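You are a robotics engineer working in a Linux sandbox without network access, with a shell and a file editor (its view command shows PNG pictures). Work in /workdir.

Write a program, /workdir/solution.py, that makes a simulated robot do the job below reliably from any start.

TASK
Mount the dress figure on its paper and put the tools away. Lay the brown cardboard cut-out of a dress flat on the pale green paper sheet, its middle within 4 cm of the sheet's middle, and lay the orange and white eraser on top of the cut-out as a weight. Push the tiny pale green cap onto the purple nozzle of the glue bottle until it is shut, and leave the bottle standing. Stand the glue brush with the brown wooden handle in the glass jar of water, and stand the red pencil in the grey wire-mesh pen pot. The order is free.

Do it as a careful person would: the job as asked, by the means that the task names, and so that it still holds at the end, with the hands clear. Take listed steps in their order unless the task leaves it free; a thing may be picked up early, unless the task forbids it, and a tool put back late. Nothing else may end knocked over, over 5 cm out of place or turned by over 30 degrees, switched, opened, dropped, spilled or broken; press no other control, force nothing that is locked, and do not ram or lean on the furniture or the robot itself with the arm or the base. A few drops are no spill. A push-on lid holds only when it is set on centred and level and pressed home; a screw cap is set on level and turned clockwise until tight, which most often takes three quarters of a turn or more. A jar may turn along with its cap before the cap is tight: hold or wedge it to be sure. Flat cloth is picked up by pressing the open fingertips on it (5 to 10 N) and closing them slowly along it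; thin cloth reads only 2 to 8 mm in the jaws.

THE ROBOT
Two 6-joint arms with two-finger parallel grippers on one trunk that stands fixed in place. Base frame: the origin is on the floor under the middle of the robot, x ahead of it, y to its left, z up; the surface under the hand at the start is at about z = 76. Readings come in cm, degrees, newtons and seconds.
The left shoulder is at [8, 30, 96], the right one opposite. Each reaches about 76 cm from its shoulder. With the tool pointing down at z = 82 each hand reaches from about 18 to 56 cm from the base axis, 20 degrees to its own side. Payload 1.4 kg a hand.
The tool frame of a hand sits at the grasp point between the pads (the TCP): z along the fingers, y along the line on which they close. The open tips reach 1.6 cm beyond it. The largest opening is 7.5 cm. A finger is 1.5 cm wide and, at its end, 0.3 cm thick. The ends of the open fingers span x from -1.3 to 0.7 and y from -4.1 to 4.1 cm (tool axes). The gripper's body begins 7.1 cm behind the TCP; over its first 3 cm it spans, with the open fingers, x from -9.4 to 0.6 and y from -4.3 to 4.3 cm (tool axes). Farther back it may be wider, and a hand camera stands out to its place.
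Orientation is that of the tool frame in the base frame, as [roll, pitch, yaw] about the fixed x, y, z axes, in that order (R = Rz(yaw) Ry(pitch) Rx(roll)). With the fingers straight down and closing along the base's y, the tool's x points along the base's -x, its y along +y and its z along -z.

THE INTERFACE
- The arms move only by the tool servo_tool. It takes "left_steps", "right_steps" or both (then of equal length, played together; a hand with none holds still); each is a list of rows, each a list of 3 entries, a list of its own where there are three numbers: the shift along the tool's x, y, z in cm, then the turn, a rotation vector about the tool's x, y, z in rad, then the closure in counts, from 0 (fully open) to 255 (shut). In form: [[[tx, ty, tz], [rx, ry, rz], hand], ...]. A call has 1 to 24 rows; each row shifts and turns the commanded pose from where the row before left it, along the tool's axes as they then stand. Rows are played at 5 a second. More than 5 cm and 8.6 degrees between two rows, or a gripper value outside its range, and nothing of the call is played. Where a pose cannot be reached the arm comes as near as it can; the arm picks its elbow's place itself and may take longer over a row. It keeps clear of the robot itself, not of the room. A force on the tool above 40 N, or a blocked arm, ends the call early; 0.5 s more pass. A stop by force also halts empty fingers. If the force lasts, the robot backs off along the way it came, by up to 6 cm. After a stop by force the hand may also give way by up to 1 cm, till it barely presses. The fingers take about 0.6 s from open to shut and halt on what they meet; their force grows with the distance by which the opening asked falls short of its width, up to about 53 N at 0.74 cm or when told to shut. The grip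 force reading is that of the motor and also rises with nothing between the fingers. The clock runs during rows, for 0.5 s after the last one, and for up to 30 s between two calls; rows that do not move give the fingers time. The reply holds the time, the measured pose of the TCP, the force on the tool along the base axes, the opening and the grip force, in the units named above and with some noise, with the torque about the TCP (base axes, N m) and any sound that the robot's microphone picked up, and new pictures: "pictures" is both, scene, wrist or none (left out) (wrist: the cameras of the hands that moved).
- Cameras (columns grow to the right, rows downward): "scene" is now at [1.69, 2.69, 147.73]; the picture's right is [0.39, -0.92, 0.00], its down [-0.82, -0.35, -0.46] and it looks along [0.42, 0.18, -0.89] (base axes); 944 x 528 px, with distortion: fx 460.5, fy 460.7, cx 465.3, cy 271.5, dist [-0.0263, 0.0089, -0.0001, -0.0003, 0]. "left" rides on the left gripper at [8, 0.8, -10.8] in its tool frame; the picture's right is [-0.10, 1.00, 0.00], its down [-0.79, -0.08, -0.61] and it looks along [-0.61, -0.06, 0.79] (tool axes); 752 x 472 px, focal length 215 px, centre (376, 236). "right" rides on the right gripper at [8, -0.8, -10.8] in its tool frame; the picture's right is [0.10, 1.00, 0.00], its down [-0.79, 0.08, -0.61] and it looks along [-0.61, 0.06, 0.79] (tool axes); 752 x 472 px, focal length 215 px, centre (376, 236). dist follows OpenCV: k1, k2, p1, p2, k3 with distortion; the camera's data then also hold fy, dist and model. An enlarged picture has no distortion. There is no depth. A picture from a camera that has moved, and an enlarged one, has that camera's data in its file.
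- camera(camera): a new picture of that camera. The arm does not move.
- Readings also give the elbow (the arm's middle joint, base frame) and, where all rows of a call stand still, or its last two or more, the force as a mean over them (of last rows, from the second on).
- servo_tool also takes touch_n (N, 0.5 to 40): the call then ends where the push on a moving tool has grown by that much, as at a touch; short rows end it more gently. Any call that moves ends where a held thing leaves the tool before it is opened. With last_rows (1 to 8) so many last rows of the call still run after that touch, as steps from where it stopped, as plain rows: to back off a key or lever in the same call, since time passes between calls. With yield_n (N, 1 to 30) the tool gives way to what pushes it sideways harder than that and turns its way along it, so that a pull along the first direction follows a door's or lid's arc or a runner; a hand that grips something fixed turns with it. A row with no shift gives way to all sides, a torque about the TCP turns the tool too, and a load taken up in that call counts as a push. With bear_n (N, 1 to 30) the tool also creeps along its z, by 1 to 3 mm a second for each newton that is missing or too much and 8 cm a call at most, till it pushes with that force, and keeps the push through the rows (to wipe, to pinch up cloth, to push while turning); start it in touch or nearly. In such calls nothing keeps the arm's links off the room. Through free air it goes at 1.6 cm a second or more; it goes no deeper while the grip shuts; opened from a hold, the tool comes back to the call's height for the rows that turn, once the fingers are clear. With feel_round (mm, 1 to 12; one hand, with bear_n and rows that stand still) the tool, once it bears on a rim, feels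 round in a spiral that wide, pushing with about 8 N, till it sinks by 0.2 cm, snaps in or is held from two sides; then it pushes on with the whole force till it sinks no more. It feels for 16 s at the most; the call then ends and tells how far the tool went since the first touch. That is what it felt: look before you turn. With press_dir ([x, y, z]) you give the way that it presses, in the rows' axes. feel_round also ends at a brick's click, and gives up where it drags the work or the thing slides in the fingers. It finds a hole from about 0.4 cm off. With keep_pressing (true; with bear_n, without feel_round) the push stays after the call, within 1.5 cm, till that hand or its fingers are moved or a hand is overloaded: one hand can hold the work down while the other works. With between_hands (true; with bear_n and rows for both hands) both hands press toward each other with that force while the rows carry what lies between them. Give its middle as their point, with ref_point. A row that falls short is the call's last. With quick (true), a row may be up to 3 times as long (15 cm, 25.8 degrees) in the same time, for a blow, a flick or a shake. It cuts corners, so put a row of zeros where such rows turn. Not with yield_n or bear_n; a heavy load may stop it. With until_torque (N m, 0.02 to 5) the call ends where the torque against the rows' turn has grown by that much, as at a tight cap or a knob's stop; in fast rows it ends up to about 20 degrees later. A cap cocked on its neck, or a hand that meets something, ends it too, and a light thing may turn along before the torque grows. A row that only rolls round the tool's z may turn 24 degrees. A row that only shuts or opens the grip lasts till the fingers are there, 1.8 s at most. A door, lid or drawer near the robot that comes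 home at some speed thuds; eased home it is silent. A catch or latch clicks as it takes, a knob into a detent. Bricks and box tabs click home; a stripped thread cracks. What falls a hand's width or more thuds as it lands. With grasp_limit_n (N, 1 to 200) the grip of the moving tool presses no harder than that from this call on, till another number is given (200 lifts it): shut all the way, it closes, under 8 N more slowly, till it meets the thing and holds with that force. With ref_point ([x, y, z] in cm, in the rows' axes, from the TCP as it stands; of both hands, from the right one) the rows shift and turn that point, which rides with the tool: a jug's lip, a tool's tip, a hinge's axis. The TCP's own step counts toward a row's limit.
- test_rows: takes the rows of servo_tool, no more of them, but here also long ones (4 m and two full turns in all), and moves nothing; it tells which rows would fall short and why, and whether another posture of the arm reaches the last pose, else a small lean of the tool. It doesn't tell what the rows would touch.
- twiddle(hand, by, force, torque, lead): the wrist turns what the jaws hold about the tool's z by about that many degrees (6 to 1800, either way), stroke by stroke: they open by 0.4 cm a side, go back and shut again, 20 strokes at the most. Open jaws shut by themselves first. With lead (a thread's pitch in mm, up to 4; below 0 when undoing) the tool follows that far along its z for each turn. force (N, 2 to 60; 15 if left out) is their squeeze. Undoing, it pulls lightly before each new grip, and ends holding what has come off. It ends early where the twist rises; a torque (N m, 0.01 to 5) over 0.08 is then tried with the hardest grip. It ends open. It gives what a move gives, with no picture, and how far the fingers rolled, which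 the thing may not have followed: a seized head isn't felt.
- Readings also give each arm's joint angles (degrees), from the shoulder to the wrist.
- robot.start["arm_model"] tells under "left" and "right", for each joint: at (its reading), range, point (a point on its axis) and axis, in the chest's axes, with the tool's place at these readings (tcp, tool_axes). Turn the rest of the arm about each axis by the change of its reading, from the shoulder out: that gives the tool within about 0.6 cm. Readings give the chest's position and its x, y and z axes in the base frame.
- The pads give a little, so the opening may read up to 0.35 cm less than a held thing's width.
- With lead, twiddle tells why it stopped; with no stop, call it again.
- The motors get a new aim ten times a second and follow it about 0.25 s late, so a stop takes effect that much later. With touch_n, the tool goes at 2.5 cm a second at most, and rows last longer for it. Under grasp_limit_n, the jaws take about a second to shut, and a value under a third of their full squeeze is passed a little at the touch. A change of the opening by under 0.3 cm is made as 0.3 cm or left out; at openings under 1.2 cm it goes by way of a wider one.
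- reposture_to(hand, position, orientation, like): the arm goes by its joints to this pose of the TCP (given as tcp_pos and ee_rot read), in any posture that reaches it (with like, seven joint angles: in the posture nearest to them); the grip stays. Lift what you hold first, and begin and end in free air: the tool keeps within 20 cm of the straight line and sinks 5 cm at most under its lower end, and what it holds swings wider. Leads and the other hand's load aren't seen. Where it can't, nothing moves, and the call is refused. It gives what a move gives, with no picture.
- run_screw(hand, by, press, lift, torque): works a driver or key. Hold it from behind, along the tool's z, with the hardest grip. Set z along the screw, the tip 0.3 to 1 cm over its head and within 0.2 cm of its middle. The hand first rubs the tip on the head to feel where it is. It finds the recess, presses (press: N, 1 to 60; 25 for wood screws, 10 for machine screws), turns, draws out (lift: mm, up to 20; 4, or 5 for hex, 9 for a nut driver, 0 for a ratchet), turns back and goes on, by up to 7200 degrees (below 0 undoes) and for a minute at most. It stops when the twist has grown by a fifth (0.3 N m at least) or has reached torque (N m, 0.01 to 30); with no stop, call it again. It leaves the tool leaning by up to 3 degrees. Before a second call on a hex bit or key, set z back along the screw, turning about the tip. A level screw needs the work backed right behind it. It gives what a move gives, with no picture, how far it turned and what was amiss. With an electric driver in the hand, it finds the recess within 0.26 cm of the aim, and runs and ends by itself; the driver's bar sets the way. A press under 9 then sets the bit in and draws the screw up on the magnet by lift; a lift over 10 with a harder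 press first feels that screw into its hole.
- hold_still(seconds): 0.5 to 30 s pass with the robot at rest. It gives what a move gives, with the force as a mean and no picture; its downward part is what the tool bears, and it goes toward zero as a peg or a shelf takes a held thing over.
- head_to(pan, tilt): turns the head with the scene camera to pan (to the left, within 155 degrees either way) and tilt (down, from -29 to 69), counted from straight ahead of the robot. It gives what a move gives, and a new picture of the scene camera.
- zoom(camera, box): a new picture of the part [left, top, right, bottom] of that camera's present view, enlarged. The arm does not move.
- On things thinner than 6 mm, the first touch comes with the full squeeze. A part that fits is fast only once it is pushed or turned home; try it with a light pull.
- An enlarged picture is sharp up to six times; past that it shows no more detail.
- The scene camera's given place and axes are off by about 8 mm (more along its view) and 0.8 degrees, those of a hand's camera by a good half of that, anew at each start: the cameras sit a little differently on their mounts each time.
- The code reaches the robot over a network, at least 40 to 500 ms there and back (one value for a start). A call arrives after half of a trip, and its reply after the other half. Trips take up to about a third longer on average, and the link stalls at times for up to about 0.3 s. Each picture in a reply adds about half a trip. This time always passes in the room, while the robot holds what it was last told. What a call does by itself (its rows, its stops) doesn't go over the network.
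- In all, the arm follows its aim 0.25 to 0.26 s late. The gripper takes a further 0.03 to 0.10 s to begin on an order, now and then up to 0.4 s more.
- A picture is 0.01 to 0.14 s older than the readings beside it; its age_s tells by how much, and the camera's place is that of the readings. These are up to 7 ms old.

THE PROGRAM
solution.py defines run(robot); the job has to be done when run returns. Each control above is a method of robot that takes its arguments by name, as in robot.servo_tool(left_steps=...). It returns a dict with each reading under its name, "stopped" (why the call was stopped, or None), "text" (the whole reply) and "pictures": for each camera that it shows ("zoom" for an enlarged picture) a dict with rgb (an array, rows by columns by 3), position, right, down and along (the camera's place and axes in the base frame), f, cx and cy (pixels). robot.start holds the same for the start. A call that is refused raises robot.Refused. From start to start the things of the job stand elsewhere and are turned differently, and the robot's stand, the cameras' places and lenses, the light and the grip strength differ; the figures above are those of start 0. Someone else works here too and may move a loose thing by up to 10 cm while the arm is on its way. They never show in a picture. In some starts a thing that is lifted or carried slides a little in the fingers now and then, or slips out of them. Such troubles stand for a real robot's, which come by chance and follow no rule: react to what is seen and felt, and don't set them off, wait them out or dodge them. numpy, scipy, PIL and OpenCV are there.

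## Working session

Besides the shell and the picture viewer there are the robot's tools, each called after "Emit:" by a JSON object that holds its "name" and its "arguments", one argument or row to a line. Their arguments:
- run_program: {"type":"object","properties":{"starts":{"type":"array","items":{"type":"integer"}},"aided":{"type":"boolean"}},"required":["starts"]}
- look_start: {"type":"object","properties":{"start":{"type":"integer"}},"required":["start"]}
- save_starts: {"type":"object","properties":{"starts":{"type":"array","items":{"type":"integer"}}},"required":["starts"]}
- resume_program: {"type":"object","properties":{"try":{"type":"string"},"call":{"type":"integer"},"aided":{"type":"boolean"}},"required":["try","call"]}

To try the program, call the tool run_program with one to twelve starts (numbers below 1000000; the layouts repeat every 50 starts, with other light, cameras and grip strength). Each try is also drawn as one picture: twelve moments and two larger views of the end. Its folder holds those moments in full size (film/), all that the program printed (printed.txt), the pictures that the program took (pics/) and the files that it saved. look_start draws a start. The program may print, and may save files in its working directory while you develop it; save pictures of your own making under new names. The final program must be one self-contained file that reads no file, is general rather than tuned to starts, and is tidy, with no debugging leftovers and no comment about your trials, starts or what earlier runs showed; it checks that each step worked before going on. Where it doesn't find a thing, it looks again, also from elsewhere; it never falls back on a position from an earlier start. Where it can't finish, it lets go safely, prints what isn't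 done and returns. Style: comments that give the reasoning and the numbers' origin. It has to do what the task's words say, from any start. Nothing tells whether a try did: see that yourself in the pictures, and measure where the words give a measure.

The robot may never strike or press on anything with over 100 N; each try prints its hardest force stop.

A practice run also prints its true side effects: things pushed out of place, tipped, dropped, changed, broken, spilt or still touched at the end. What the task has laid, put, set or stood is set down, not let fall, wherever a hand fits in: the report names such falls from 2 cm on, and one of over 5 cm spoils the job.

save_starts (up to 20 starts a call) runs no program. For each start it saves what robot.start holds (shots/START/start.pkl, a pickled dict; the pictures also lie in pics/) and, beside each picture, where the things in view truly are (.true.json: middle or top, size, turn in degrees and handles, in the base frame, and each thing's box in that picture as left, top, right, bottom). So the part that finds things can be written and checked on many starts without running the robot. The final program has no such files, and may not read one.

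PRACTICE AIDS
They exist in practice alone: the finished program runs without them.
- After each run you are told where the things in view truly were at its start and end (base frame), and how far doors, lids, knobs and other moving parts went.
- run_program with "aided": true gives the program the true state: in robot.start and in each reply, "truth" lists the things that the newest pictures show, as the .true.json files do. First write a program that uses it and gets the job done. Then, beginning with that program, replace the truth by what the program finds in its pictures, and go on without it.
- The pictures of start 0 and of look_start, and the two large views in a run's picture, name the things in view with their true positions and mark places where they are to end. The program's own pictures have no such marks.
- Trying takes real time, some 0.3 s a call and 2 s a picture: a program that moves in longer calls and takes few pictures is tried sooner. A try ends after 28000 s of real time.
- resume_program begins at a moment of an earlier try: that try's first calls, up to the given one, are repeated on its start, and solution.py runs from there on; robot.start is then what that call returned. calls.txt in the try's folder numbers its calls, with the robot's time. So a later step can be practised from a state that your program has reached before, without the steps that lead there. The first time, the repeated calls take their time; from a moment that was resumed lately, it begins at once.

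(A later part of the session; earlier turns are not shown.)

Emit:
{"name": "run_program", "arguments": {
  "starts": [579,580,581,582,583,584,585,586,587,619]
}}

```text
start 579: the program ran to its end; ended at 992 s after 459 calls; force stops 1, the hardest at 40 N; side effects: none; picture: runs/067_start579/film.png
truly, at the start (base frame, cm): cardboard dress cut-out middle [21.9, -42.9, 76.2], turned -147.0 degrees; green paper sheet middle [12.0, -21.9, 76.2], its own corners [[14.6, -3.9, 76.1], [-5.7, -25.4, 77.0], [9.6, -39.7, 77.4], [29.9, -18.4, 76.1]], 100% lying open; eraser middle [40.4, -49.0, 76.6], turned -130.0 degrees; glue bottle middle [37.8, -8.1, 82.4], turned -159.0 degrees; glue brush middle [59.8, 1.2, 76.6], turned 61.0 degrees; brush water jar middle [32.0, -26.7, 80.4], turned -57.0 degrees; pencil middle [39.7, 2.6, 76.4], turned 120.0 degrees; pen pot middle [43.7, -36.1, 80.9], turned 39.0 degrees; glue bottle cap middle [30.4, -9.2, 77.1], turned -135.0 degrees; cardboard base middle [63.5, 28.2, 76.5], turned -45.0 degrees; photo frame middle [70.1, -25.5, 76.5], turned -135.0 degrees; masking tape roll middle [67.2, -10.6, 76.9], turned -135.0 degrees; printer print key middle [77.2, -47.7, 79.1], slid to -0.0 (shut 0.0, open 0.2); printer cord middle [71.1, -58.9, 76.5]; ruler middle [29.3, -71.8, 76.1], turned -136.0 degrees; lake photo middle [79.9, 14.1, 76.1], its own corners [[78.0, 19.6, 76.0], [74.1, 14.6, 76.0], [81.8, 8.6, 76.0], [85.7, 13.7, 76.0]], 100% lying open
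truly, at the end (base frame, cm): cardboard dress cut-out middle [14.5, -22.2, 76.3], turned 110.0 degrees; green paper sheet middle [12.0, -21.9, 76.1], its own corners [[14.6, -3.9, 76.1], [-5.7, -25.4, 77.0], [9.6, -39.7, 77.4], [29.9, -18.4, 76.2]], 100% lying open; eraser middle [47.3, -24.0, 76.6], turned 60.0 degrees; glue bottle middle [37.8, -8.2, 82.4], turned -159.0 degrees; glue brush middle [34.4, -26.0, 85.2], turned 179.0 degrees; brush water jar middle [32.0, -26.7, 80.4], turned -57.0 degrees; pencil middle [45.0, -35.1, 83.6], turned 45.0 degrees; pen pot middle [43.7, -36.1, 80.9], turned 40.0 degrees; rolled paper rose middle [4.2, -71.4, 76.6], turned -135.0 degrees; rolled paper rose middle [-1.1, -67.5, 76.6], turned -135.0 degrees; wooden star middle [9.8, -76.5, 76.2], turned -125.0 degrees; ruler middle [29.3, -71.8, 76.1], turned -136.0 degrees; rolled paper rose middle [-0.7, -73.5, 76.6], turned -135.0 degrees; wooden star middle [4.9, -79.4, 76.2], turned -95.0 degrees; hot glue gun middle [34.3, -83.1, 82.0], turned 45.0 degrees; glue gun trigger middle [33.2, -84.2, 81.2], slid to -0.0 (shut 0.0, open 1.1)
truly, parts that move: printer print key slides from 0 (shut) to 2 (open) mm: -0 at the start, -0 to -0 on the way, -0 at the end; printer power key slides from 0 (shut) to 2 (open) mm: -0 at the start, -0 to -0 on the way, -0 at the end; printer lid turns from 0 (shut) to 105 (open) degrees: -0 at the start, -0 to -0 on the way, -0 at the end; glue gun switch slides from 0 (shut) to 7 (open) mm: 0 at the start, 0 to 0 on the way, 0 at the end; glue gun trigger slides from 0 (shut) to 11 (open) mm: -0 at the start, -0 to -0 on the way, -0 at the end; glue gun stand turns from 0 (shut) to 95 (open) degrees: 0.2 at the start, 0.2 to 0.2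 on the way, 0.2 at the end
Looking again: stopped in row 7 (right hand): the force on the tool passed its limit at 40 N (the readings are from after the stop); the commanded pose is now the measured one
Looking again: a pose was out of reach
Looking again: a pose was out of reach
Looking again: a pose was out of reach
Looking again: a pose was out of reach
Looking again: a pose was out of reach
Looking again: the jaws did not close on the eraser
Looking again: a pose was out of reach
Looking again: a pose was out of reach
Looking again: stopped in row 6 (right hand): the held thing left the tool; the commanded pose is now the measured one
Not done: lay the eraser on the cut-out

start 580: the program ran to its end; ended at 385 s after 195 calls; force stops 0; side effects: none; picture: runs/067_start580/film.png
truly, at the start (base frame, cm): cardboard dress cut-out middle [54.9, -23.8, 76.2], turned -118.0 degrees; green paper sheet middle [34.0, -12.0, 76.2], its own corners [[23.1, 2.6, 76.1], [23.9, -27.0, 77.0], [44.9, -26.3, 77.4], [44.1, 3.1, 76.1]], 100% lying open; eraser middle [63.4, -14.5, 76.6], turned 12.0 degrees; glue bottle middle [55.9, 8.7, 82.4], turned 103.0 degrees; glue brush middle [30.7, 28.3, 76.6], turned -28.0 degrees; brush water jar middle [53.4, -0.8, 80.4], turned 144.0 degrees; pencil middle [45.7, 25.4, 76.4], turned -104.0 degrees; pen pot middle [68.4, 5.9, 80.9], turned -110.0 degrees; glue bottle cap middle [38.0, 10.0, 77.1], turned -90.0 degrees; masking tape roll middle [65.0, 35.0, 76.9], turned -90.0 degrees; rolled paper rose middle [57.0, -53.5, 76.6], turned -90.0 degrees; cardboard base middle [34.9, 59.8, 76.5], turned 0.0 degrees; rolled paper rose middle [63.5, -52.5, 76.6], turned -90.0 degrees; rolled paper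 rose middle [61.5, -57.5, 76.6], turned -90.0 degrees; lake photo middle [56.5, 61.5, 76.1], its own corners [[51.3, 64.1, 76.0], [52.1, 57.7, 76.0], [61.7, 58.9, 76.0], [60.9, 65.3, 76.0]], 100% lying open; photo frame middle [77.6, 26.6, 76.5], turned -90.0 degrees
truly, at the end (base frame, cm): cardboard dress cut-out middle [33.6, -12.1, 76.2], turned -69.0 degrees; green paper sheet middle [33.9, -11.6, 76.2], its own corners [[23.0, 2.9, 76.1], [23.8, -26.7, 77.0], [44.8, -26.0, 77.4], [44.0, 3.5, 76.1]], 100% lying open; eraser middle [33.6, -13.3, 76.9], turned -41.0 degrees; glue bottle middle [55.9, 8.7, 82.4], turned 103.0 degrees; glue brush middle [53.9, -2.8, 84.3], turned 106.0 degrees; brush water jar middle [53.4, -0.8, 80.4], turned 144.0 degrees; pencil middle [69.4, 4.7, 83.6], turned -48.0 degrees; pen pot middle [68.4, 5.9, 80.9], turned -110.0 degrees; cardboard base middle [34.9, 59.8, 76.5], turned 0.0 degrees
truly, parts that move: glue gun stand turns from 0 (shut) to 95 (open) degrees: 0.2 at the start, 0.2 to 0.2 on the way, 0.2 at the end; printer print key slides from 0 (shut) to 2 (open) mm: -0 at the start, -0 to -0 on the way, -0 at the end; printer power key slides from 0 (shut) to 2 (open) mm: -0 at the start, -0 to -0 on the way, -0 at the end; printer lid turns from 0 (shut) to 105 (open) degrees: -0 at the start, -0 to -0 on the way, -0 at the end
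Done: all five steps are checked.

start 581: the program ran to its end; ended at 294 s after 152 calls; force stops 0; side effects: none; picture: runs/067_start581/film.png
truly, at the start (base frame, cm): cardboard dress cut-out middle [49.5, -17.0, 76.2], turned -109.0 degrees; green paper sheet middle [29.0, -17.0, 76.2], its own corners [[18.1, -2.4, 76.1], [18.9, -32.0, 77.0], [39.9, -31.3, 77.4], [39.1, -1.9, 76.1]], 100% lying open; eraser middle [63.6, -23.9, 76.6], turned -34.0 degrees; glue bottle middle [53.2, 8.0, 82.4], turned 68.0 degrees; glue brush middle [44.8, 33.7, 76.6], turned -136.0 degrees; brush water jar middle [48.4, -6.0, 80.4], turned -153.0 degrees; pencil middle [34.0, 15.0, 76.4], turned 146.0 degrees; pen pot middle [62.3, 0.5, 80.9], turned -161.0 degrees; masking tape roll middle [60.0, 30.0, 76.9], turned -90.0 degrees; glue bottle cap middle [33.0, 5.0, 77.1], turned -90.0 degrees; cardboard base middle [29.9, 54.8, 76.5], turned 0.0 degrees; lake photo middle [51.5, 56.5, 76.1], its own corners [[46.3, 59.1, 76.0], [47.1, 52.7, 76.0], [56.7, 53.9, 76.0], [55.9, 60.3, 76.0]], 100% lying open; rolled paper rose middle [52.0, -58.5, 76.6], turned -90.0 degrees; cardboard strut middle [65.0, 51.0, 76.2], turned -102.0 degrees; rolled paper rose middle [58.5, -57.5, 76.6], turned -90.0 degrees; photo frame middle [72.6, 21.6, 76.5], turned -90.0 degrees
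truly, at the end (base frame, cm): cardboard dress cut-out middle [28.5, -17.4, 76.2], turned -90.0 degrees; green paper sheet middle [29.0, -17.1, 76.1], its own corners [[18.2, -2.5, 76.1], [18.8, -32.1, 77.0], [39.8, -31.5, 77.4], [39.2, -2.0, 76.1]], 100% lying open; eraser middle [27.3, -16.8, 76.9], turned 111.0 degrees; glue bottle middle [53.0, 8.4, 82.4], turned 68.0 degrees; glue brush middle [48.6, -8.0, 84.3], turned 97.0 degrees; brush water jar middle [48.4, -6.0, 80.4], turned -153.0 degrees; pencil middle [62.7, -1.0, 83.5], turned 101.0 degrees; pen pot middle [62.3, 0.5, 80.9], turned -161.0 degrees; cardboard base middle [29.9, 54.8, 76.5], turned 0.0 degrees; lake photo middle [51.5, 56.5, 76.1], its own corners [[46.3, 59.1, 76.0], [47.1, 52.7, 76.0], [56.7, 53.9, 76.0], [55.9, 60.3, 76.0]], 100% lying open; rolled paper rose middle [52.0, -58.5, 76.6], turned -90.0 degrees; poppies photo middle [52.5, 66.0, 76.2], its own corners [[48.2, 69.9, 76.0], [47.2, 63.6, 76.0], [56.8, 62.1, 76.0], [57.8, 68.4, 76.0]], 100% lying open
truly, parts that move: printer power key slides from 0 (shut) to 2 (open) mm: -0 at the start, -0 to -0 on the way, -0 at the end; glue gun stand turns from 0 (shut) to 95 (open) degrees: 0.2 at the start, 0.2 to 0.2 on the way, 0.2 at the end; glue gun trigger slides from 0 (shut) to 11 (open) mm: -0 at the start, -0 to -0 on the way, -0 at the end; printer print key slides from 0 (shut) to 2 (open) mm: -0 at the start, -0 to -0 on the way, -0 at the end; printer lid turns from 0 (shut) to 105 (open) degrees: -0 at the start, -0 to -0 on the way, -0 at the end
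Done: all five steps are checked.

start 582: the program ran to its end; ended at 356 s after 176 calls; force stops 0; side effects: none; picture: runs/067_start582/film.png
truly, at the start (base frame, cm): cardboard dress cut-out middle [50.3, -20.0, 76.2], turned 2.0 degrees; green paper sheet middle [29.0, -12.0, 76.2], its own corners [[18.1, 2.6, 76.1], [18.9, -27.0, 77.0], [39.9, -26.3, 77.4], [39.1, 3.1, 76.1]], 100% lying open; eraser middle [64.5, -11.4, 76.6], turned -6.0 degrees; glue bottle middle [31.8, 15.5, 82.4], turned -66.0 degrees; glue brush middle [44.1, 44.4, 76.6], turned -128.0 degrees; brush water jar middle [56.0, 0.0, 80.4], turned -116.0 degrees; pencil middle [48.6, 23.8, 76.4], turned -10.0 degrees; pen pot middle [57.1, 14.0, 80.9], turned 116.0 degrees; masking tape roll middle [60.0, 35.0, 76.9], turned -90.0 degrees; glue bottle cap middle [33.0, 10.0, 77.1], turned -90.0 degrees; rolled paper rose middle [52.0, -53.5, 76.6], turned -90.0 degrees; rolled paper rose middle [58.5, -52.5, 76.6], turned -90.0 degrees; cardboard base middle [29.9, 59.8, 76.5], turned 0.0 degrees; rolled paper rose middle [56.5, -57.5, 76.6], turned -90.0 degrees; photo frame middle [72.6, 26.6, 76.5], turned -90.0 degrees; lake photo middle [51.5, 61.5, 76.1], its own corners [[46.3, 64.1, 76.0], [47.1, 57.7, 76.0], [56.7, 58.9, 76.0], [55.9, 65.3, 76.0]], 100% lying open
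truly, at the end (base frame, cm): cardboard dress cut-out middle [29.0, -11.9, 76.2], turned -90.0 degrees; green paper sheet middle [29.0, -11.9, 76.1], its own corners [[18.1, 2.6, 76.1], [18.9, -27.0, 77.0], [39.8, -26.3, 77.4], [39.1, 3.1, 76.1]], 100% lying open; eraser middle [27.4, -10.8, 76.9], turned 122.0 degrees; glue bottle middle [31.8, 15.5, 82.4], turned -66.0 degrees; glue brush middle [58.0, 0.3, 84.3], turned -176.0 degrees; brush water jar middle [56.0, 0.0, 80.4], turned -116.0 degrees; pencil middle [56.5, 15.5, 83.5], turned -46.0 degrees; pen pot middle [57.1, 14.0, 80.9], turned 116.0 degrees; cardboard base middle [29.9, 59.8, 76.5], turned 0.0 degrees; lake photo middle [51.5, 61.5, 76.1], its own corners [[46.3, 64.1, 76.0], [47.1, 57.7, 76.0], [56.7, 58.9, 76.0], [55.9, 65.3, 76.0]], 100% lying open
truly, parts that move: glue gun stand turns from 0 (shut) to 95 (open) degrees: 0.2 at the start, 0.2 to 0.2 on the way, 0.2 at the end; printer power key slides from 0 (shut) to 2 (open) mm: -0 at the start, -0 to -0 on the way, -0 at the end; printer print key slides from 0 (shut) to 2 (open) mm: -0 at the start, -0 to -0 on the way, -0 at the end; glue gun trigger slides from 0 (shut) to 11 (open) mm: -0 at the start, -0 to -0 on the way, -0 at the end; glue gun switch slides from 0 (shut) to 7 (open) mm: 0 at the start, 0 to 0 on the way, 0 at the end
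Done: all five steps are checked.

start 583: the program ran to its end; ended at 420 s after 209 calls; force stops 0; side effects: none; picture: runs/067_start583/film.png
truly, at the start (base frame, cm): cardboard dress cut-out middle [60.0, -16.7, 76.2], turned -82.0 degrees; green paper sheet middle [34.0, -12.0, 76.2], its own corners [[23.1, 2.6, 76.1], [23.9, -27.0, 77.0], [44.9, -26.3, 77.4], [44.1, 3.1, 76.1]], 100% lying open; eraser middle [67.6, -7.1, 76.6], turned 29.0 degrees; glue bottle middle [48.5, 2.3, 82.4], turned 103.0 degrees; glue brush middle [44.4, 37.7, 76.6], turned -148.0 degrees; brush water jar middle [59.2, -6.1, 80.4], turned 96.0 degrees; pencil middle [37.7, 19.3, 76.4], turned -142.0 degrees; pen pot middle [51.7, 19.9, 80.9], turned 135.0 degrees; glue bottle cap middle [38.0, 10.0, 77.1], turned -90.0 degrees; masking tape roll middle [65.0, 35.0, 76.9], turned -90.0 degrees; rolled paper rose middle [57.0, -53.5, 76.6], turned -90.0 degrees; cardboard base middle [34.9, 59.8, 76.5], turned 0.0 degrees; rolled paper rose middle [63.5, -52.5, 76.6], turned -90.0 degrees; rolled paper rose middle [61.5, -57.5, 76.6], turned -90.0 degrees; lake photo middle [56.5, 61.5, 76.1], its own corners [[51.3, 64.1, 76.0], [52.1, 57.7, 76.0], [61.7, 58.9, 76.0], [60.9, 65.3, 76.0]], 100% lying open; photo frame middle [77.6, 26.6, 76.5], turned -90.0 degrees
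truly, at the end (base frame, cm): cardboard dress cut-out middle [35.3, -12.0, 76.2], turned -62.0 degrees; green paper sheet middle [34.4, -11.7, 76.1], its own corners [[23.5, 2.8, 76.1], [24.3, -26.7, 77.0], [45.3, -26.0, 77.4], [44.4, 3.4, 76.1]], 100% lying open; eraser middle [35.5, -12.8, 77.0], turned -31.0 degrees; glue bottle middle [48.5, 2.3, 82.4], turned 103.0 degrees; glue brush middle [59.7, -8.1, 84.3], turned 110.0 degrees; brush water jar middle [59.2, -6.1, 80.4], turned 95.0 degrees; pencil middle [52.2, 18.4, 83.6], turned -73.0 degrees; pen pot middle [51.7, 19.9, 80.9], turned 135.0 degrees; cardboard base middle [34.9, 59.8, 76.5], turned 0.0 degrees
truly, parts that move: glue gun stand turns from 0 (shut) to 95 (open) degrees: 0.2 at the start, 0.2 to 0.2 on the way, 0.2 at the end; printer print key slides from 0 (shut) to 2 (open) mm: -0 at the start, -0 to -0 on the way, -0 at the end; glue gun trigger slides from 0 (shut) to 11 (open) mm: -0 at the start, -0 to -0 on the way, -0 at the end
Looking again: stopped in row 4 (left hand): the held thing left the tool; the commanded pose is now the measured one
Done: all five steps are checked.

start 584: the program ran to its end; ended at 392 s after 173 calls; force stops 0; side effects: none; picture: runs/067_start584/film.png
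truly, at the start (base frame, cm): cardboard dress cut-out middle [55.0, -26.6, 76.2], turned -145.0 degrees; green paper sheet middle [34.0, -17.0, 76.2], its own corners [[23.1, -2.4, 76.1], [23.9, -32.0, 77.0], [44.9, -31.3, 77.4], [44.1, -1.9, 76.1]], 100% lying open; eraser middle [72.1, -20.8, 76.6], turned -80.0 degrees; glue bottle middle [49.6, 9.5, 82.4], turned 80.0 degrees; glue brush middle [46.1, 34.2, 76.6], turned -4.0 degrees; brush water jar middle [50.7, -2.0, 80.4], turned 63.0 degrees; pencil middle [44.9, 18.6, 76.4], turned 160.0 degrees; pen pot middle [67.4, -0.1, 80.9], turned -77.0 degrees; glue bottle cap middle [38.0, 5.0, 77.1], turned -90.0 degrees; masking tape roll middle [65.0, 30.0, 76.9], turned -90.0 degrees; cardboard base middle [34.9, 54.8, 76.5], turned 0.0 degrees; lake photo middle [56.5, 56.5, 76.1], its own corners [[51.3, 59.1, 76.0], [52.1, 52.7, 76.0], [61.7, 53.9, 76.0], [60.9, 60.3, 76.0]], 100% lying open; rolled paper rose middle [57.0, -58.5, 76.6], turned -90.0 degrees; rolled paper rose middle [63.5, -57.5, 76.6], turned -90.0 degrees; cardboard strut middle [70.0, 51.0, 76.2], turned -102.0 degrees; photo frame middle [77.6, 21.6, 76.5], turned -90.0 degrees
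truly, at the end (base frame, cm): cardboard dress cut-out middle [35.0, -17.4, 76.2], turned -90.0 degrees; green paper sheet middle [33.8, -17.0, 76.1], its own corners [[23.1, -2.4, 76.1], [23.6, -32.0, 77.0], [44.6, -31.5, 77.4], [44.1, -2.0, 76.1]], 100% lying open; eraser middle [34.0, -17.4, 77.0], turned -166.0 degrees; glue bottle middle [49.6, 9.5, 82.4], turned 80.0 degrees; glue brush middle [52.6, -1.3, 84.3], turned -158.0 degrees; brush water jar middle [50.7, -2.0, 80.4], turned 63.0 degrees; pencil middle [68.2, -1.4, 83.5], turned 119.0 degrees; pen pot middle [67.4, -0.1, 80.9], turned -77.0 degrees; cardboard base middle [34.9, 54.8, 76.5], turned 0.0 degrees
truly, parts that move: glue gun stand turns from 0 (shut) to 95 (open) degrees: 0.2 at the start, 0.2 to 0.2 on the way, 0.2 at the end; glue gun trigger slides from 0 (shut) to 11 (open) mm: -0 at the start, -0 to -0 on the way, -0 at the end; printer print key slides from 0 (shut) to 2 (open) mm: -0 at the start, -0 to -0 on the way, -0 at the end; printer power key slides from 0 (shut) to 2 (open) mm: -0 at the start, -0 to -0 on the way, -0 at the end; printer lid turns from 0 (shut) to 105 (open) degrees: -0 at the start, -0 to -0 on the way, -0 at the end
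Done: all five steps are checked.

start 585: the program ran to its end; ended at 378 s after 173 calls; force stops 0; side effects: none; picture: runs/067_start585/film.png
truly, at the start (base frame, cm): cardboard dress cut-out middle [46.8, -22.5, 76.2], turned 180.0 degrees; green paper sheet middle [29.0, -17.0, 76.2], its own corners [[18.1, -2.4, 76.1], [18.9, -32.0, 77.0], [39.9, -31.3, 77.4], [39.1, -1.9, 76.1]], 100% lying open; eraser middle [47.3, -10.0, 76.6], turned 51.0 degrees; glue bottle middle [43.3, 3.2, 82.4], turned -165.0 degrees; glue brush middle [45.1, 18.5, 76.6], turned 92.0 degrees; brush water jar middle [56.3, -4.2, 80.4], turned 34.0 degrees; pencil middle [38.1, 23.0, 76.4], turned 116.0 degrees; pen pot middle [57.2, 7.6, 80.9], turned 121.0 degrees; masking tape roll middle [60.0, 30.0, 76.9], turned -90.0 degrees; glue bottle cap middle [33.0, 5.0, 77.1], turned -90.0 degrees; cardboard base middle [29.9, 54.8, 76.5], turned 0.0 degrees; lake photo middle [51.5, 56.5, 76.1], its own corners [[46.3, 59.1, 76.0], [47.1, 52.7, 76.0], [56.7, 53.9, 76.0], [55.9, 60.3, 76.0]], 100% lying open; rolled paper rose middle [52.0, -58.5, 76.6], turned -90.0 degrees; cardboard strut middle [65.0, 51.0, 76.2], turned -102.0 degrees; rolled paper rose middle [58.5, -57.5, 76.6], turned -90.0 degrees; photo frame middle [72.6, 21.6, 76.5], turned -90.0 degrees
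truly, at the end (base frame, cm): cardboard dress cut-out middle [28.8, -17.0, 76.2], turned -89.0 degrees; green paper sheet middle [29.0, -17.0, 76.1], its own corners [[18.1, -2.5, 76.1], [19.0, -32.0, 77.0], [39.9, -31.2, 77.4], [39.0, -1.8, 76.1]], 100% lying open; eraser middle [27.2, -16.5, 76.9], turned 124.0 degrees; glue bottle middle [43.3, 3.2, 82.4], turned -165.0 degrees; glue brush middle [58.3, -4.5, 84.3], turned 173.0 degrees; brush water jar middle [56.3, -4.2, 80.4], turned 34.0 degrees; pencil middle [55.9, 6.7, 83.6], turned -137.0 degrees; pen pot middle [57.2, 7.6, 80.9], turned 121.0 degrees; cardboard base middle [29.9, 54.8, 76.5], turned 0.0 degrees; lake photo middle [51.5, 56.5, 76.1], its own corners [[46.3, 59.1, 76.0], [47.1, 52.7, 76.0], [56.7, 53.9, 76.0], [55.9, 60.3, 76.0]], 100% lying open; rolled paper rose middle [52.0, -58.5, 76.6], turned -90.0 degrees
truly, parts that move: printer power key slides from 0 (shut) to 2 (open) mm: -0 at the start, -0 to -0 on the way, -0 at the end; printer print key slides from 0 (shut) to 2 (open) mm: -0 at the start, -0 to -0 on the way, -0 at the end; printer lid turns from 0 (shut) to 105 (open) degrees: -0 at the start, -0 to -0 on the way, -0 at the end
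Done: all five steps are checked.

start 586: the program ran to its end; ended at 312 s after 175 calls; force stops 0; side effects: none; picture: runs/067_start586/film.png
truly, at the start (base frame, cm): cardboard dress cut-out middle [45.8, -32.3, 76.2], turned -8.0 degrees; green paper sheet middle [24.0, -17.0, 76.2], its own corners [[13.1, -2.4, 76.1], [13.9, -32.0, 77.0], [34.9, -31.3, 77.4], [34.1, -1.9, 76.1]], 100% lying open; eraser middle [54.1, -15.6, 76.6], turned -13.0 degrees; glue bottle middle [38.6, -3.2, 82.4], turned -78.0 degrees; glue brush middle [39.4, 36.6, 76.6], turned 136.0 degrees; brush water jar middle [48.6, -4.2, 80.4], turned 121.0 degrees; pencil middle [34.9, 12.4, 76.4], turned 111.0 degrees; pen pot middle [46.5, 9.1, 80.9], turned -46.0 degrees; masking tape roll middle [55.0, 30.0, 76.9], turned -90.0 degrees; lake photo middle [46.5, 56.5, 76.1], its own corners [[41.3, 59.1, 76.0], [42.1, 52.7, 76.0], [51.7, 53.9, 76.0], [50.9, 60.3, 76.0]], 100% lying open; glue bottle cap middle [28.0, 5.0, 77.1], turned -90.0 degrees; cardboard strut middle [60.0, 51.0, 76.2], turned -102.0 degrees; cardboard base middle [24.9, 54.8, 76.5], turned 0.0 degrees; rolled paper rose middle [47.0, -58.5, 76.6], turned -90.0 degrees; photo frame middle [67.6, 21.6, 76.5], turned -90.0 degrees; rolled paper rose middle [53.5, -57.5, 76.6], turned -90.0 degrees
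truly, at the end (base frame, cm): cardboard dress cut-out middle [25.5, -17.2, 76.2], turned 109.0 degrees; green paper sheet middle [24.0, -17.0, 76.1], its own corners [[13.1, -2.4, 76.1], [13.9, -32.0, 77.0], [34.9, -31.3, 77.4], [34.1, -1.9, 76.1]], 100% lying open; eraser middle [25.2, -15.9, 76.9], turned 124.0 degrees; glue bottle middle [38.6, -3.2, 82.4], turned -78.0 degrees; glue brush middle [50.6, -3.6, 84.3], turned -157.0 degrees; brush water jar middle [48.6, -4.2, 80.4], turned 121.0 degrees; pencil middle [46.0, 7.5, 83.6], turned -103.0 degrees; pen pot middle [46.5, 9.1, 80.9], turned -46.0 degrees; cardboard base middle [24.9, 54.8, 76.5], turned 0.0 degrees; rolled paper rose middle [47.0, -58.5, 76.6], turned -90.0 degrees; lake photo middle [46.5, 56.5, 76.1], its own corners [[41.3, 59.1, 76.0], [42.1, 52.7, 76.0], [51.7, 53.9, 76.0], [50.9, 60.3, 76.0]], 100% lying open; poppies photo middle [47.5, 66.0, 76.2], its own corners [[43.2, 69.9, 76.0], [42.2, 63.6, 76.0], [51.8, 62.1, 76.0], [52.8, 68.4, 76.0]], 100% lying open; rolled paper rose middle [51.5, -62.5, 76.6], turned -90.0 degrees
truly, parts that move: printer power key slides from 0 (shut) to 2 (open) mm: -0 at the start, -0 to -0 on the way, -0 at the end; printer print key slides from 0 (shut) to 2 (open) mm: -0 at the start, -0 to -0 on the way, -0 at the end; glue gun stand turns from 0 (shut) to 95 (open) degrees: 0.2 at the start, 0.2 to 0.2 on the way, 0.2 at the end; glue gun switch slides from 0 (shut) to 7 (open) mm: 0 at the start, 0 to 0 on the way, 0 at the end
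Looking again: the eraser is not to be seen from above
Done: all five steps are checked.

start 587: the program ran to its end; ended at 285 s after 150 calls; force stops 0; side effects: none; picture: runs/067_start587/film.png
truly, at the start (base frame, cm): cardboard dress cut-out middle [51.3, -32.4, 76.2], turned -37.0 degrees; green paper sheet middle [29.0, -17.0, 76.2], its own corners [[18.1, -2.4, 76.1], [18.9, -32.0, 77.0], [39.9, -31.3, 77.4], [39.1, -1.9, 76.1]], 100% lying open; eraser middle [57.6, -8.9, 76.6], turned 12.0 degrees; glue bottle middle [42.0, 1.5, 82.4], turned -59.0 degrees; glue brush middle [42.7, 23.2, 76.6], turned 95.0 degrees; brush water jar middle [46.5, -18.7, 80.4], turned -4.0 degrees; pencil middle [25.8, 13.6, 76.4], turned -68.0 degrees; pen pot middle [52.1, 8.6, 80.9], turned 97.0 degrees; masking tape roll middle [60.0, 30.0, 76.9], turned -90.0 degrees; glue bottle cap middle [33.0, 5.0, 77.1], turned -90.0 degrees; cardboard base middle [29.9, 54.8, 76.5], turned 0.0 degrees; lake photo middle [51.5, 56.5, 76.1], its own corners [[46.3, 59.1, 76.0], [47.1, 52.7, 76.0], [56.7, 53.9, 76.0], [55.9, 60.3, 76.0]], 100% lying open; rolled paper rose middle [52.0, -58.5, 76.6], turned -90.0 degrees; cardboard strut middle [65.0, 51.0, 76.2], turned -102.0 degrees; rolled paper rose middle [58.5, -57.5, 76.6], turned -90.0 degrees; photo frame middle [72.6, 21.6, 76.5], turned -90.0 degrees
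truly, at the end (base frame, cm): cardboard dress cut-out middle [28.9, -17.4, 76.2], turned -60.0 degrees; green paper sheet middle [29.0, -17.0, 76.1], its own corners [[18.1, -2.4, 76.1], [18.9, -32.0, 77.0], [39.9, -31.3, 77.4], [39.1, -1.9, 76.1]], 100% lying open; eraser middle [27.5, -17.1, 76.9], turned 124.0 degrees; glue bottle middle [42.0, 1.7, 82.4], turned -59.0 degrees; glue brush middle [46.1, -20.7, 84.3], turned 77.0 degrees; brush water jar middle [46.5, -18.7, 80.4], turned -4.0 degrees; pencil middle [52.3, 7.0, 83.6], turned -86.0 degrees; pen pot middle [52.1, 8.6, 80.9], turned 97.0 degrees; cardboard base middle [29.9, 54.8, 76.5], turned 0.0 degrees; lake photo middle [51.5, 56.5, 76.1], its own corners [[46.3, 59.1, 76.0], [47.1, 52.7, 76.0], [56.7, 53.9, 76.0], [55.9, 60.3, 76.0]], 100% lying open; rolled paper rose middle [52.0, -58.5, 76.6], turned -90.0 degrees; poppies photo middle [52.5, 66.0, 76.2], its own corners [[48.2, 69.9, 76.0], [47.2, 63.6, 76.0], [56.8, 62.1, 76.0], [57.8, 68.4, 76.0]], 100% lying open
truly, parts that move: printer power key slides from 0 (shut) to 2 (open) mm: -0 at the start, -0 to -0 on the way, -0 at the end; printer print key slides from 0 (shut) to 2 (open) mm: -0 at the start, -0 to -0 on the way, -0 at the end
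Done: all five steps are checked.

start 619: the program ran to its end; ended at 391 s after 200 calls; force stops 0; side effects: none; picture: runs/067_start619/film.png
truly, at the start (base frame, cm): cardboard dress cut-out middle [55.7, -18.2, 76.2], turned 175.0 degrees; green paper sheet middle [39.0, -12.0, 76.2], its own corners [[28.1, 2.6, 76.1], [28.9, -27.0, 77.0], [49.9, -26.3, 77.4], [49.1, 3.1, 76.1]], 100% lying open; eraser middle [75.9, -17.8, 76.6], turned 111.0 degrees; glue bottle middle [36.1, 9.0, 82.4], turned -140.0 degrees; glue brush middle [41.8, 36.4, 76.6], turned 117.0 degrees; brush water jar middle [59.7, 3.2, 80.4], turned -74.0 degrees; pencil middle [45.2, 19.5, 76.4], turned -179.0 degrees; pen pot middle [70.9, 10.5, 80.9], turned -146.0 degrees; glue bottle cap middle [43.0, 10.0, 77.1], turned -90.0 degrees; cardboard base middle [39.9, 59.8, 76.5], turned 0.0 degrees; masking tape roll middle [70.0, 35.0, 76.9], turned -90.0 degrees; rolled paper rose middle [62.0, -53.5, 76.6], turned -90.0 degrees; rolled paper rose middle [66.5, -57.5, 76.6], turned -90.0 degrees; lake photo middle [61.5, 61.5, 76.1], its own corners [[56.3, 64.1, 76.0], [57.1, 57.7, 76.0], [66.7, 58.9, 76.0], [65.9, 65.3, 76.0]], 100% lying open; wooden star middle [76.0, -52.2, 76.2], turned -80.0 degrees; photo frame middle [82.6, 26.6, 76.5], turned -90.0 degrees
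truly, at the end (base frame, cm): cardboard dress cut-out middle [39.3, -11.8, 76.2], turned -88.0 degrees; green paper sheet middle [39.0, -12.0, 76.1], its own corners [[28.1, 2.6, 76.1], [28.9, -27.0, 77.0], [49.9, -26.3, 77.4], [49.1, 3.1, 76.1]], 100% lying open; eraser middle [37.5, -13.1, 76.9], turned -138.0 degrees; glue bottle middle [36.1, 8.9, 82.4], turned -141.0 degrees; glue brush middle [60.9, 1.6, 84.3], turned 124.0 degrees; brush water jar middle [59.7, 3.2, 80.4], turned -74.0 degrees; pencil middle [72.3, 11.2, 83.5], turned -156.0 degrees; pen pot middle [70.9, 10.5, 80.9], turned -146.0 degrees; cardboard base middle [39.9, 59.8, 76.5], turned 0.0 degrees
truly, parts that move: glue gun stand turns from 0 (shut) to 95 (open) degrees: 0.2 at the start, 0.2 to 0.2 on the way, 0.2 at the end; glue gun trigger slides from 0 (shut) to 11 (open) mm: -0 at the start, -0 to -0 on the way, -0 at the end; printer print key slides from 0 (shut) to 2 (open) mm: -0 at the start, -0 to -0 on the way, -0 at the end; printer power key slides from 0 (shut) to 2 (open) mm: -0 at the start, -0 to -0 on the way, -0 at the end; printer lid turns from 0 (shut) to 105 (open) degrees: -0 at the start, -0 to -0 on the way, -0 at the end
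Looking again: this hold does not take the brush to its place
Done: all five steps are checked.
```

```bash
cd /workdir; cat runs/067_start579/calls.txt | awk '{printf "%s %s %s|", $1,$2,substr($4,1,3)}' | head -c 5000; echo; ls runs/067_start579/pics | grep png | tr '\n' ' '
```

```text
1 1.8 ser|2 4.4 ser|3 4.5 cam|4 4.7 cam|5 9.1 ser|6 9.2 cam|7 9.4 cam|8 13.3 ser|9 16.9 ser|10 17.0 cam|11 17.1 cam|12 21.0 ser|13 21.1 cam|14 21.3 cam|15 24.3 ser|16 24.4 cam|17 24.6 cam|18 30.0 ser|19 31.5 hea|20 37.6 rep|21 38.4 rep|22 50.6 ser|23 54.6 ser|24 54.7 cam|25 59.1 ser|26 63.1 ser|27 65.9 ser|28 69.2 ser|29 69.3 cam|30 71.0 ser|31 72.2 ser|32 74.4 ser|33 75.8 ser|34 78.7 ser|35 80.1 ser|36 86.0 ser|37 91.2 ser|38 92.8 ser|39 94.5 ser|40 95.8 ser|41 97.3 ser|42 98.5 ser|43 99.9 ser|44 100.8 ser|45 101.8 ser|46 103.8 ser|47 105.4 ser|48 110.0 ser|49 114.2 ser|50 114.3 cam|51 116.9 ser|52 121.5 ser|53 121.6 cam|54 123.3 ser|55 124.7 ser|56 126.6 ser|57 128.2 ser|58 129.1 rep|59 134.4 ser|60 135.2 rep|61 135.3 cam|62 137.7 ser|63 142.3 ser|64 142.3 cam|65 144.0 ser|66 145.2 ser|67 146.6 ser|68 148.6 ser|69 150.0 ser|70 154.1 ser|71 155.9 ser|72 160.3 ser|73 164.3 ser|74 168.1 ser|75 168.1 cam|76 169.9 ser|77 171.3 ser|78 171.4 cam|79 172.6 ser|80 173.4 ser|81 175.6 ser|82 177.2 ser|83 180.8 ser|84 183.8 ser|85 183.9 cam|86 193.1 ser|87 198.2 ser|88 198.3 cam|89 198.4 zoo|90 199.9 ser|91 201.7 ser|92 205.5 ser|93 207.3 ser|94 212.6 ser|95 217.4 ser|96 221.8 ser|97 223.2 ser|98 232.4 ser|99 236.0 ser|100 237.2 ser|101 238.4 ser|102 239.8 ser|103 241.8 ser|104 243.4 ser|105 244.8 ser|106 246.0 ser|107 247.5 ser|108 248.9 ser|109 249.7 ser|110 250.7 ser|111 252.9 ser|112 254.6 ser|113 255.4 rep|114 259.2 ser|115 262.6 ser|116 263.4 rep|117 263.6 cam|118 272.3 ser|119 275.9 ser|120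 279.1 ser|121 279.2 cam|122 279.4 zoo|123 281.2 ser|124 282.4 ser|125 284.2 ser|126 288.0 ser|127 289.8 ser|128 294.4 ser|129 298.4 ser|130 299.8 ser|131 308.7 ser|132 312.1 ser|133 313.8 ser|134 315.4 ser|135 316.8 ser|136 318.1 ser|137 319.5 ser|138 320.9 ser|139 321.7 ser|140 322.5 ser|141 324.9 ser|142 326.5 ser|143 327.3 rep|144 332.2 ser|145 336.6 ser|146 337.4 rep|147 337.5 cam|148 347.6 ser|149 351.5 ser|150 354.9 ser|151 355.0 cam|152 355.2 zoo|153 356.9 ser|154 358.8 ser|155 360.0 ser|156 361.1 ser|157 362.4 ser|158 363.6 ser|159 367.4 ser|160 369.2 ser|161 373.8 ser|162 377.8 ser|163 379.2 ser|164 388.6 ser|165 392.1 ser|166 393.4 ser|167 394.6 ser|168 396.0 ser|169 397.2 ser|170 398.8 ser|171 400.4 ser|172 401.8 ser|173 403.2 ser|174 404.6 ser|175 405.9 ser|176 407.3 ser|177 408.3 ser|178 409.3 ser|179 411.5 ser|180 413.1 ser|181 413.9 rep|182 417.7 ser|183 421.1 ser|184 422.0 rep|185 422.1 cam|186 430.6 ser|187 434.3 ser|188 437.5 ser|189 437.6 cam|190 437.8 zoo|191 439.5 ser|192 441.3 ser|193 444.9 ser|194 446.7 ser|195 451.2 ser|196 455.2 ser|197 456.6 ser|198 465.6 ser|199 469.0 ser|200 470.6 ser|201 472.4 ser|202 473.8 ser|203 475.0 ser|204 476.4 ser|205 477.2 ser|206 478.0 ser|207 480.2 ser|208 481.9 ser|209 482.6 rep|210 486.1 ser|211 489.3 ser|212 490.3 rep|213 490.4 cam|214 501.1 ser|215 504.9 ser|216 508.3 ser|217 508.4 cam|218 508.6 zoo|219 510.1 ser|220 511.8 ser|221 513.0 ser|222 514.3 ser|223 515.5 ser|224 516.7 ser|225 520.3 ser|226 522.1 ser|227 526.7 ser|228 530.5 ser|229 531.9 ser|230 541.2 ser|231 544.9 ser|232 546.1 ser|233 547.3 ser|234 548.7 ser|235 550.1 ser|236 551.9 ser|237 553.5 ser|238 554.9 ser|239 556.3 ser|240 557.7 ser|241 559.0 ser|242 560.2 ser|243 561.6 ser|244 562.4 ser|245 563.4 ser|246 565.2 ser|247 566.8 ser|248 567.6 rep|249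 571.5 ser|250 574.9 ser|251 575.7 rep|252 575.8 cam|253 584.0 ser|254 587.7 ser|255 590.9 ser|256 591.1 cam|257 591.2 zoo|258 592.9 ser|259 594.1 ser|260 595.7 ser|261 600.3 ser|262 601.3 ser|263 602.3 ser|264 603.7 ser|265 607.4 ser|266 610.6 ser|267 610.7 cam|268 618.7 ser|269 622.2 ser|270 625.4 ser|271 625.5 cam|272 625.6 zoo|273 627.1 ser|274 629.0 ser|275 632.6 ser|276 634.4 ser|277 639.5 ser|278 643.5 ser|279 644.9 ser|280 654.5 ser|281 658.5 ser|282 659.9 ser|283 661.3 ser|284 663.1 ser|285 664.5 ser|286 665.9 ser|287 667.1 ser|288 668.5 ser|289 669.5 ser|290 670.3 ser|291 672.1 ser|292 673.7 ser|293 674.5 rep|294 678.0 ser|295 681.3 ser|296 682.1 rep|297 682.2 cam|298 692.8 ser|299 696.6 ser|300 700.0 ser|301 700.1 cam|302 700.3 zoo|303 701.8 ser|304 703.6 ser|305 704.8 ser|306 706.0 ser|307 707.3 ser|308 708.5 ser|309 712.1 ser|310 714.2 ser|311 718.7 ser|312 722.7 ser|313 724.1 ser|314 733.7 ser|315 737.3 ser|316 738.5 ser|317 740.0 ser|318 741.2 ser|319 742.6 ser|320 744.6 ser|321 746.0 ser|322 747.4 ser|323 748.9 ser|324 750.1 ser|325 751.5 ser|326 752.5 ser|327 753.5 ser|328 755.6 ser|329 757.2 ser|330 758.0 rep|331 761.9 ser|332 765.3 ser|333 766.1 rep|334 766.2 cam|335 775.1 ser|336 778.5 ser|337 781.5 ser|338 781.6 cam|339 781.8 zoo|340 783.7 ser|341 784.9 ser|342 786.5 ser|343 787.7 ser|344 791.5 ser|345 793.7 ser|346 795.1 ser|347 796.1 ser|348 797.4 ser|349 798.1 rep|350 801.6 ser|351 804.8 ser|352 805.6 rep|353 805.7 cam|354 809.4 ser|355 812.0 ser|356 812.1 cam|357 812.3 cam|358 816.6 ser|359 816.6 cam|360 816.8 cam|361 820.7 ser|362 824.3 ser|363 824.4 cam|364 824.6 cam|365 828.2 ser|366 828.3 cam|367 828.5 cam|368 831.6 ser|369 83
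000_left.png 000_right.png 000_scene.png 003_left.png 004_right.png 007_left.png 008_right.png 012_left.png 013_right.png 015_left.png 016_right.png 019_left.png 020_right.png 023_scene.png 030_left.png 037_right.png 065_scene.png 069_right.png 079_scene.png 082_right.png 096_scene.png 099_scene.png 107_scene.png 111_right.png 112_zoom.png 144_scene.png 149_right.png 150_zoom.png 178_scene.png 182_right.png 183_zoom.png 220_scene.png 224_right.png 225_zoom.png 250_scene.png 254_right.png 255_zoom.png 292_scene.png 296_right.png 297_zoom.png 308_scene.png 312_right.png 313_zoom.png 340_scene.png 344_right.png 345_zoom.png 379_scene.png 383_right.png 384_zoom.png 398_scene.png 401_left.png 402_right.png 404_left.png 405_right.png 408_left.png 409_right.png 411_left.png 412_right.png 414_left.png 415_right.png 420_right.png 421_zoom.png 428_right.png 429_zoom.png 435_right.png 436_zoom.png 445_scene.png 449_right.png 457_right.png 458_zoom.png 459_scene.png 467_scene.png 468_right.png 469_zoom.png 475_scene.png 479_right.png 488_right.png 489_zoom.png 490_scene.png 498_scene.png 499_right.png 500_zoom.png 505_scene.png 
```

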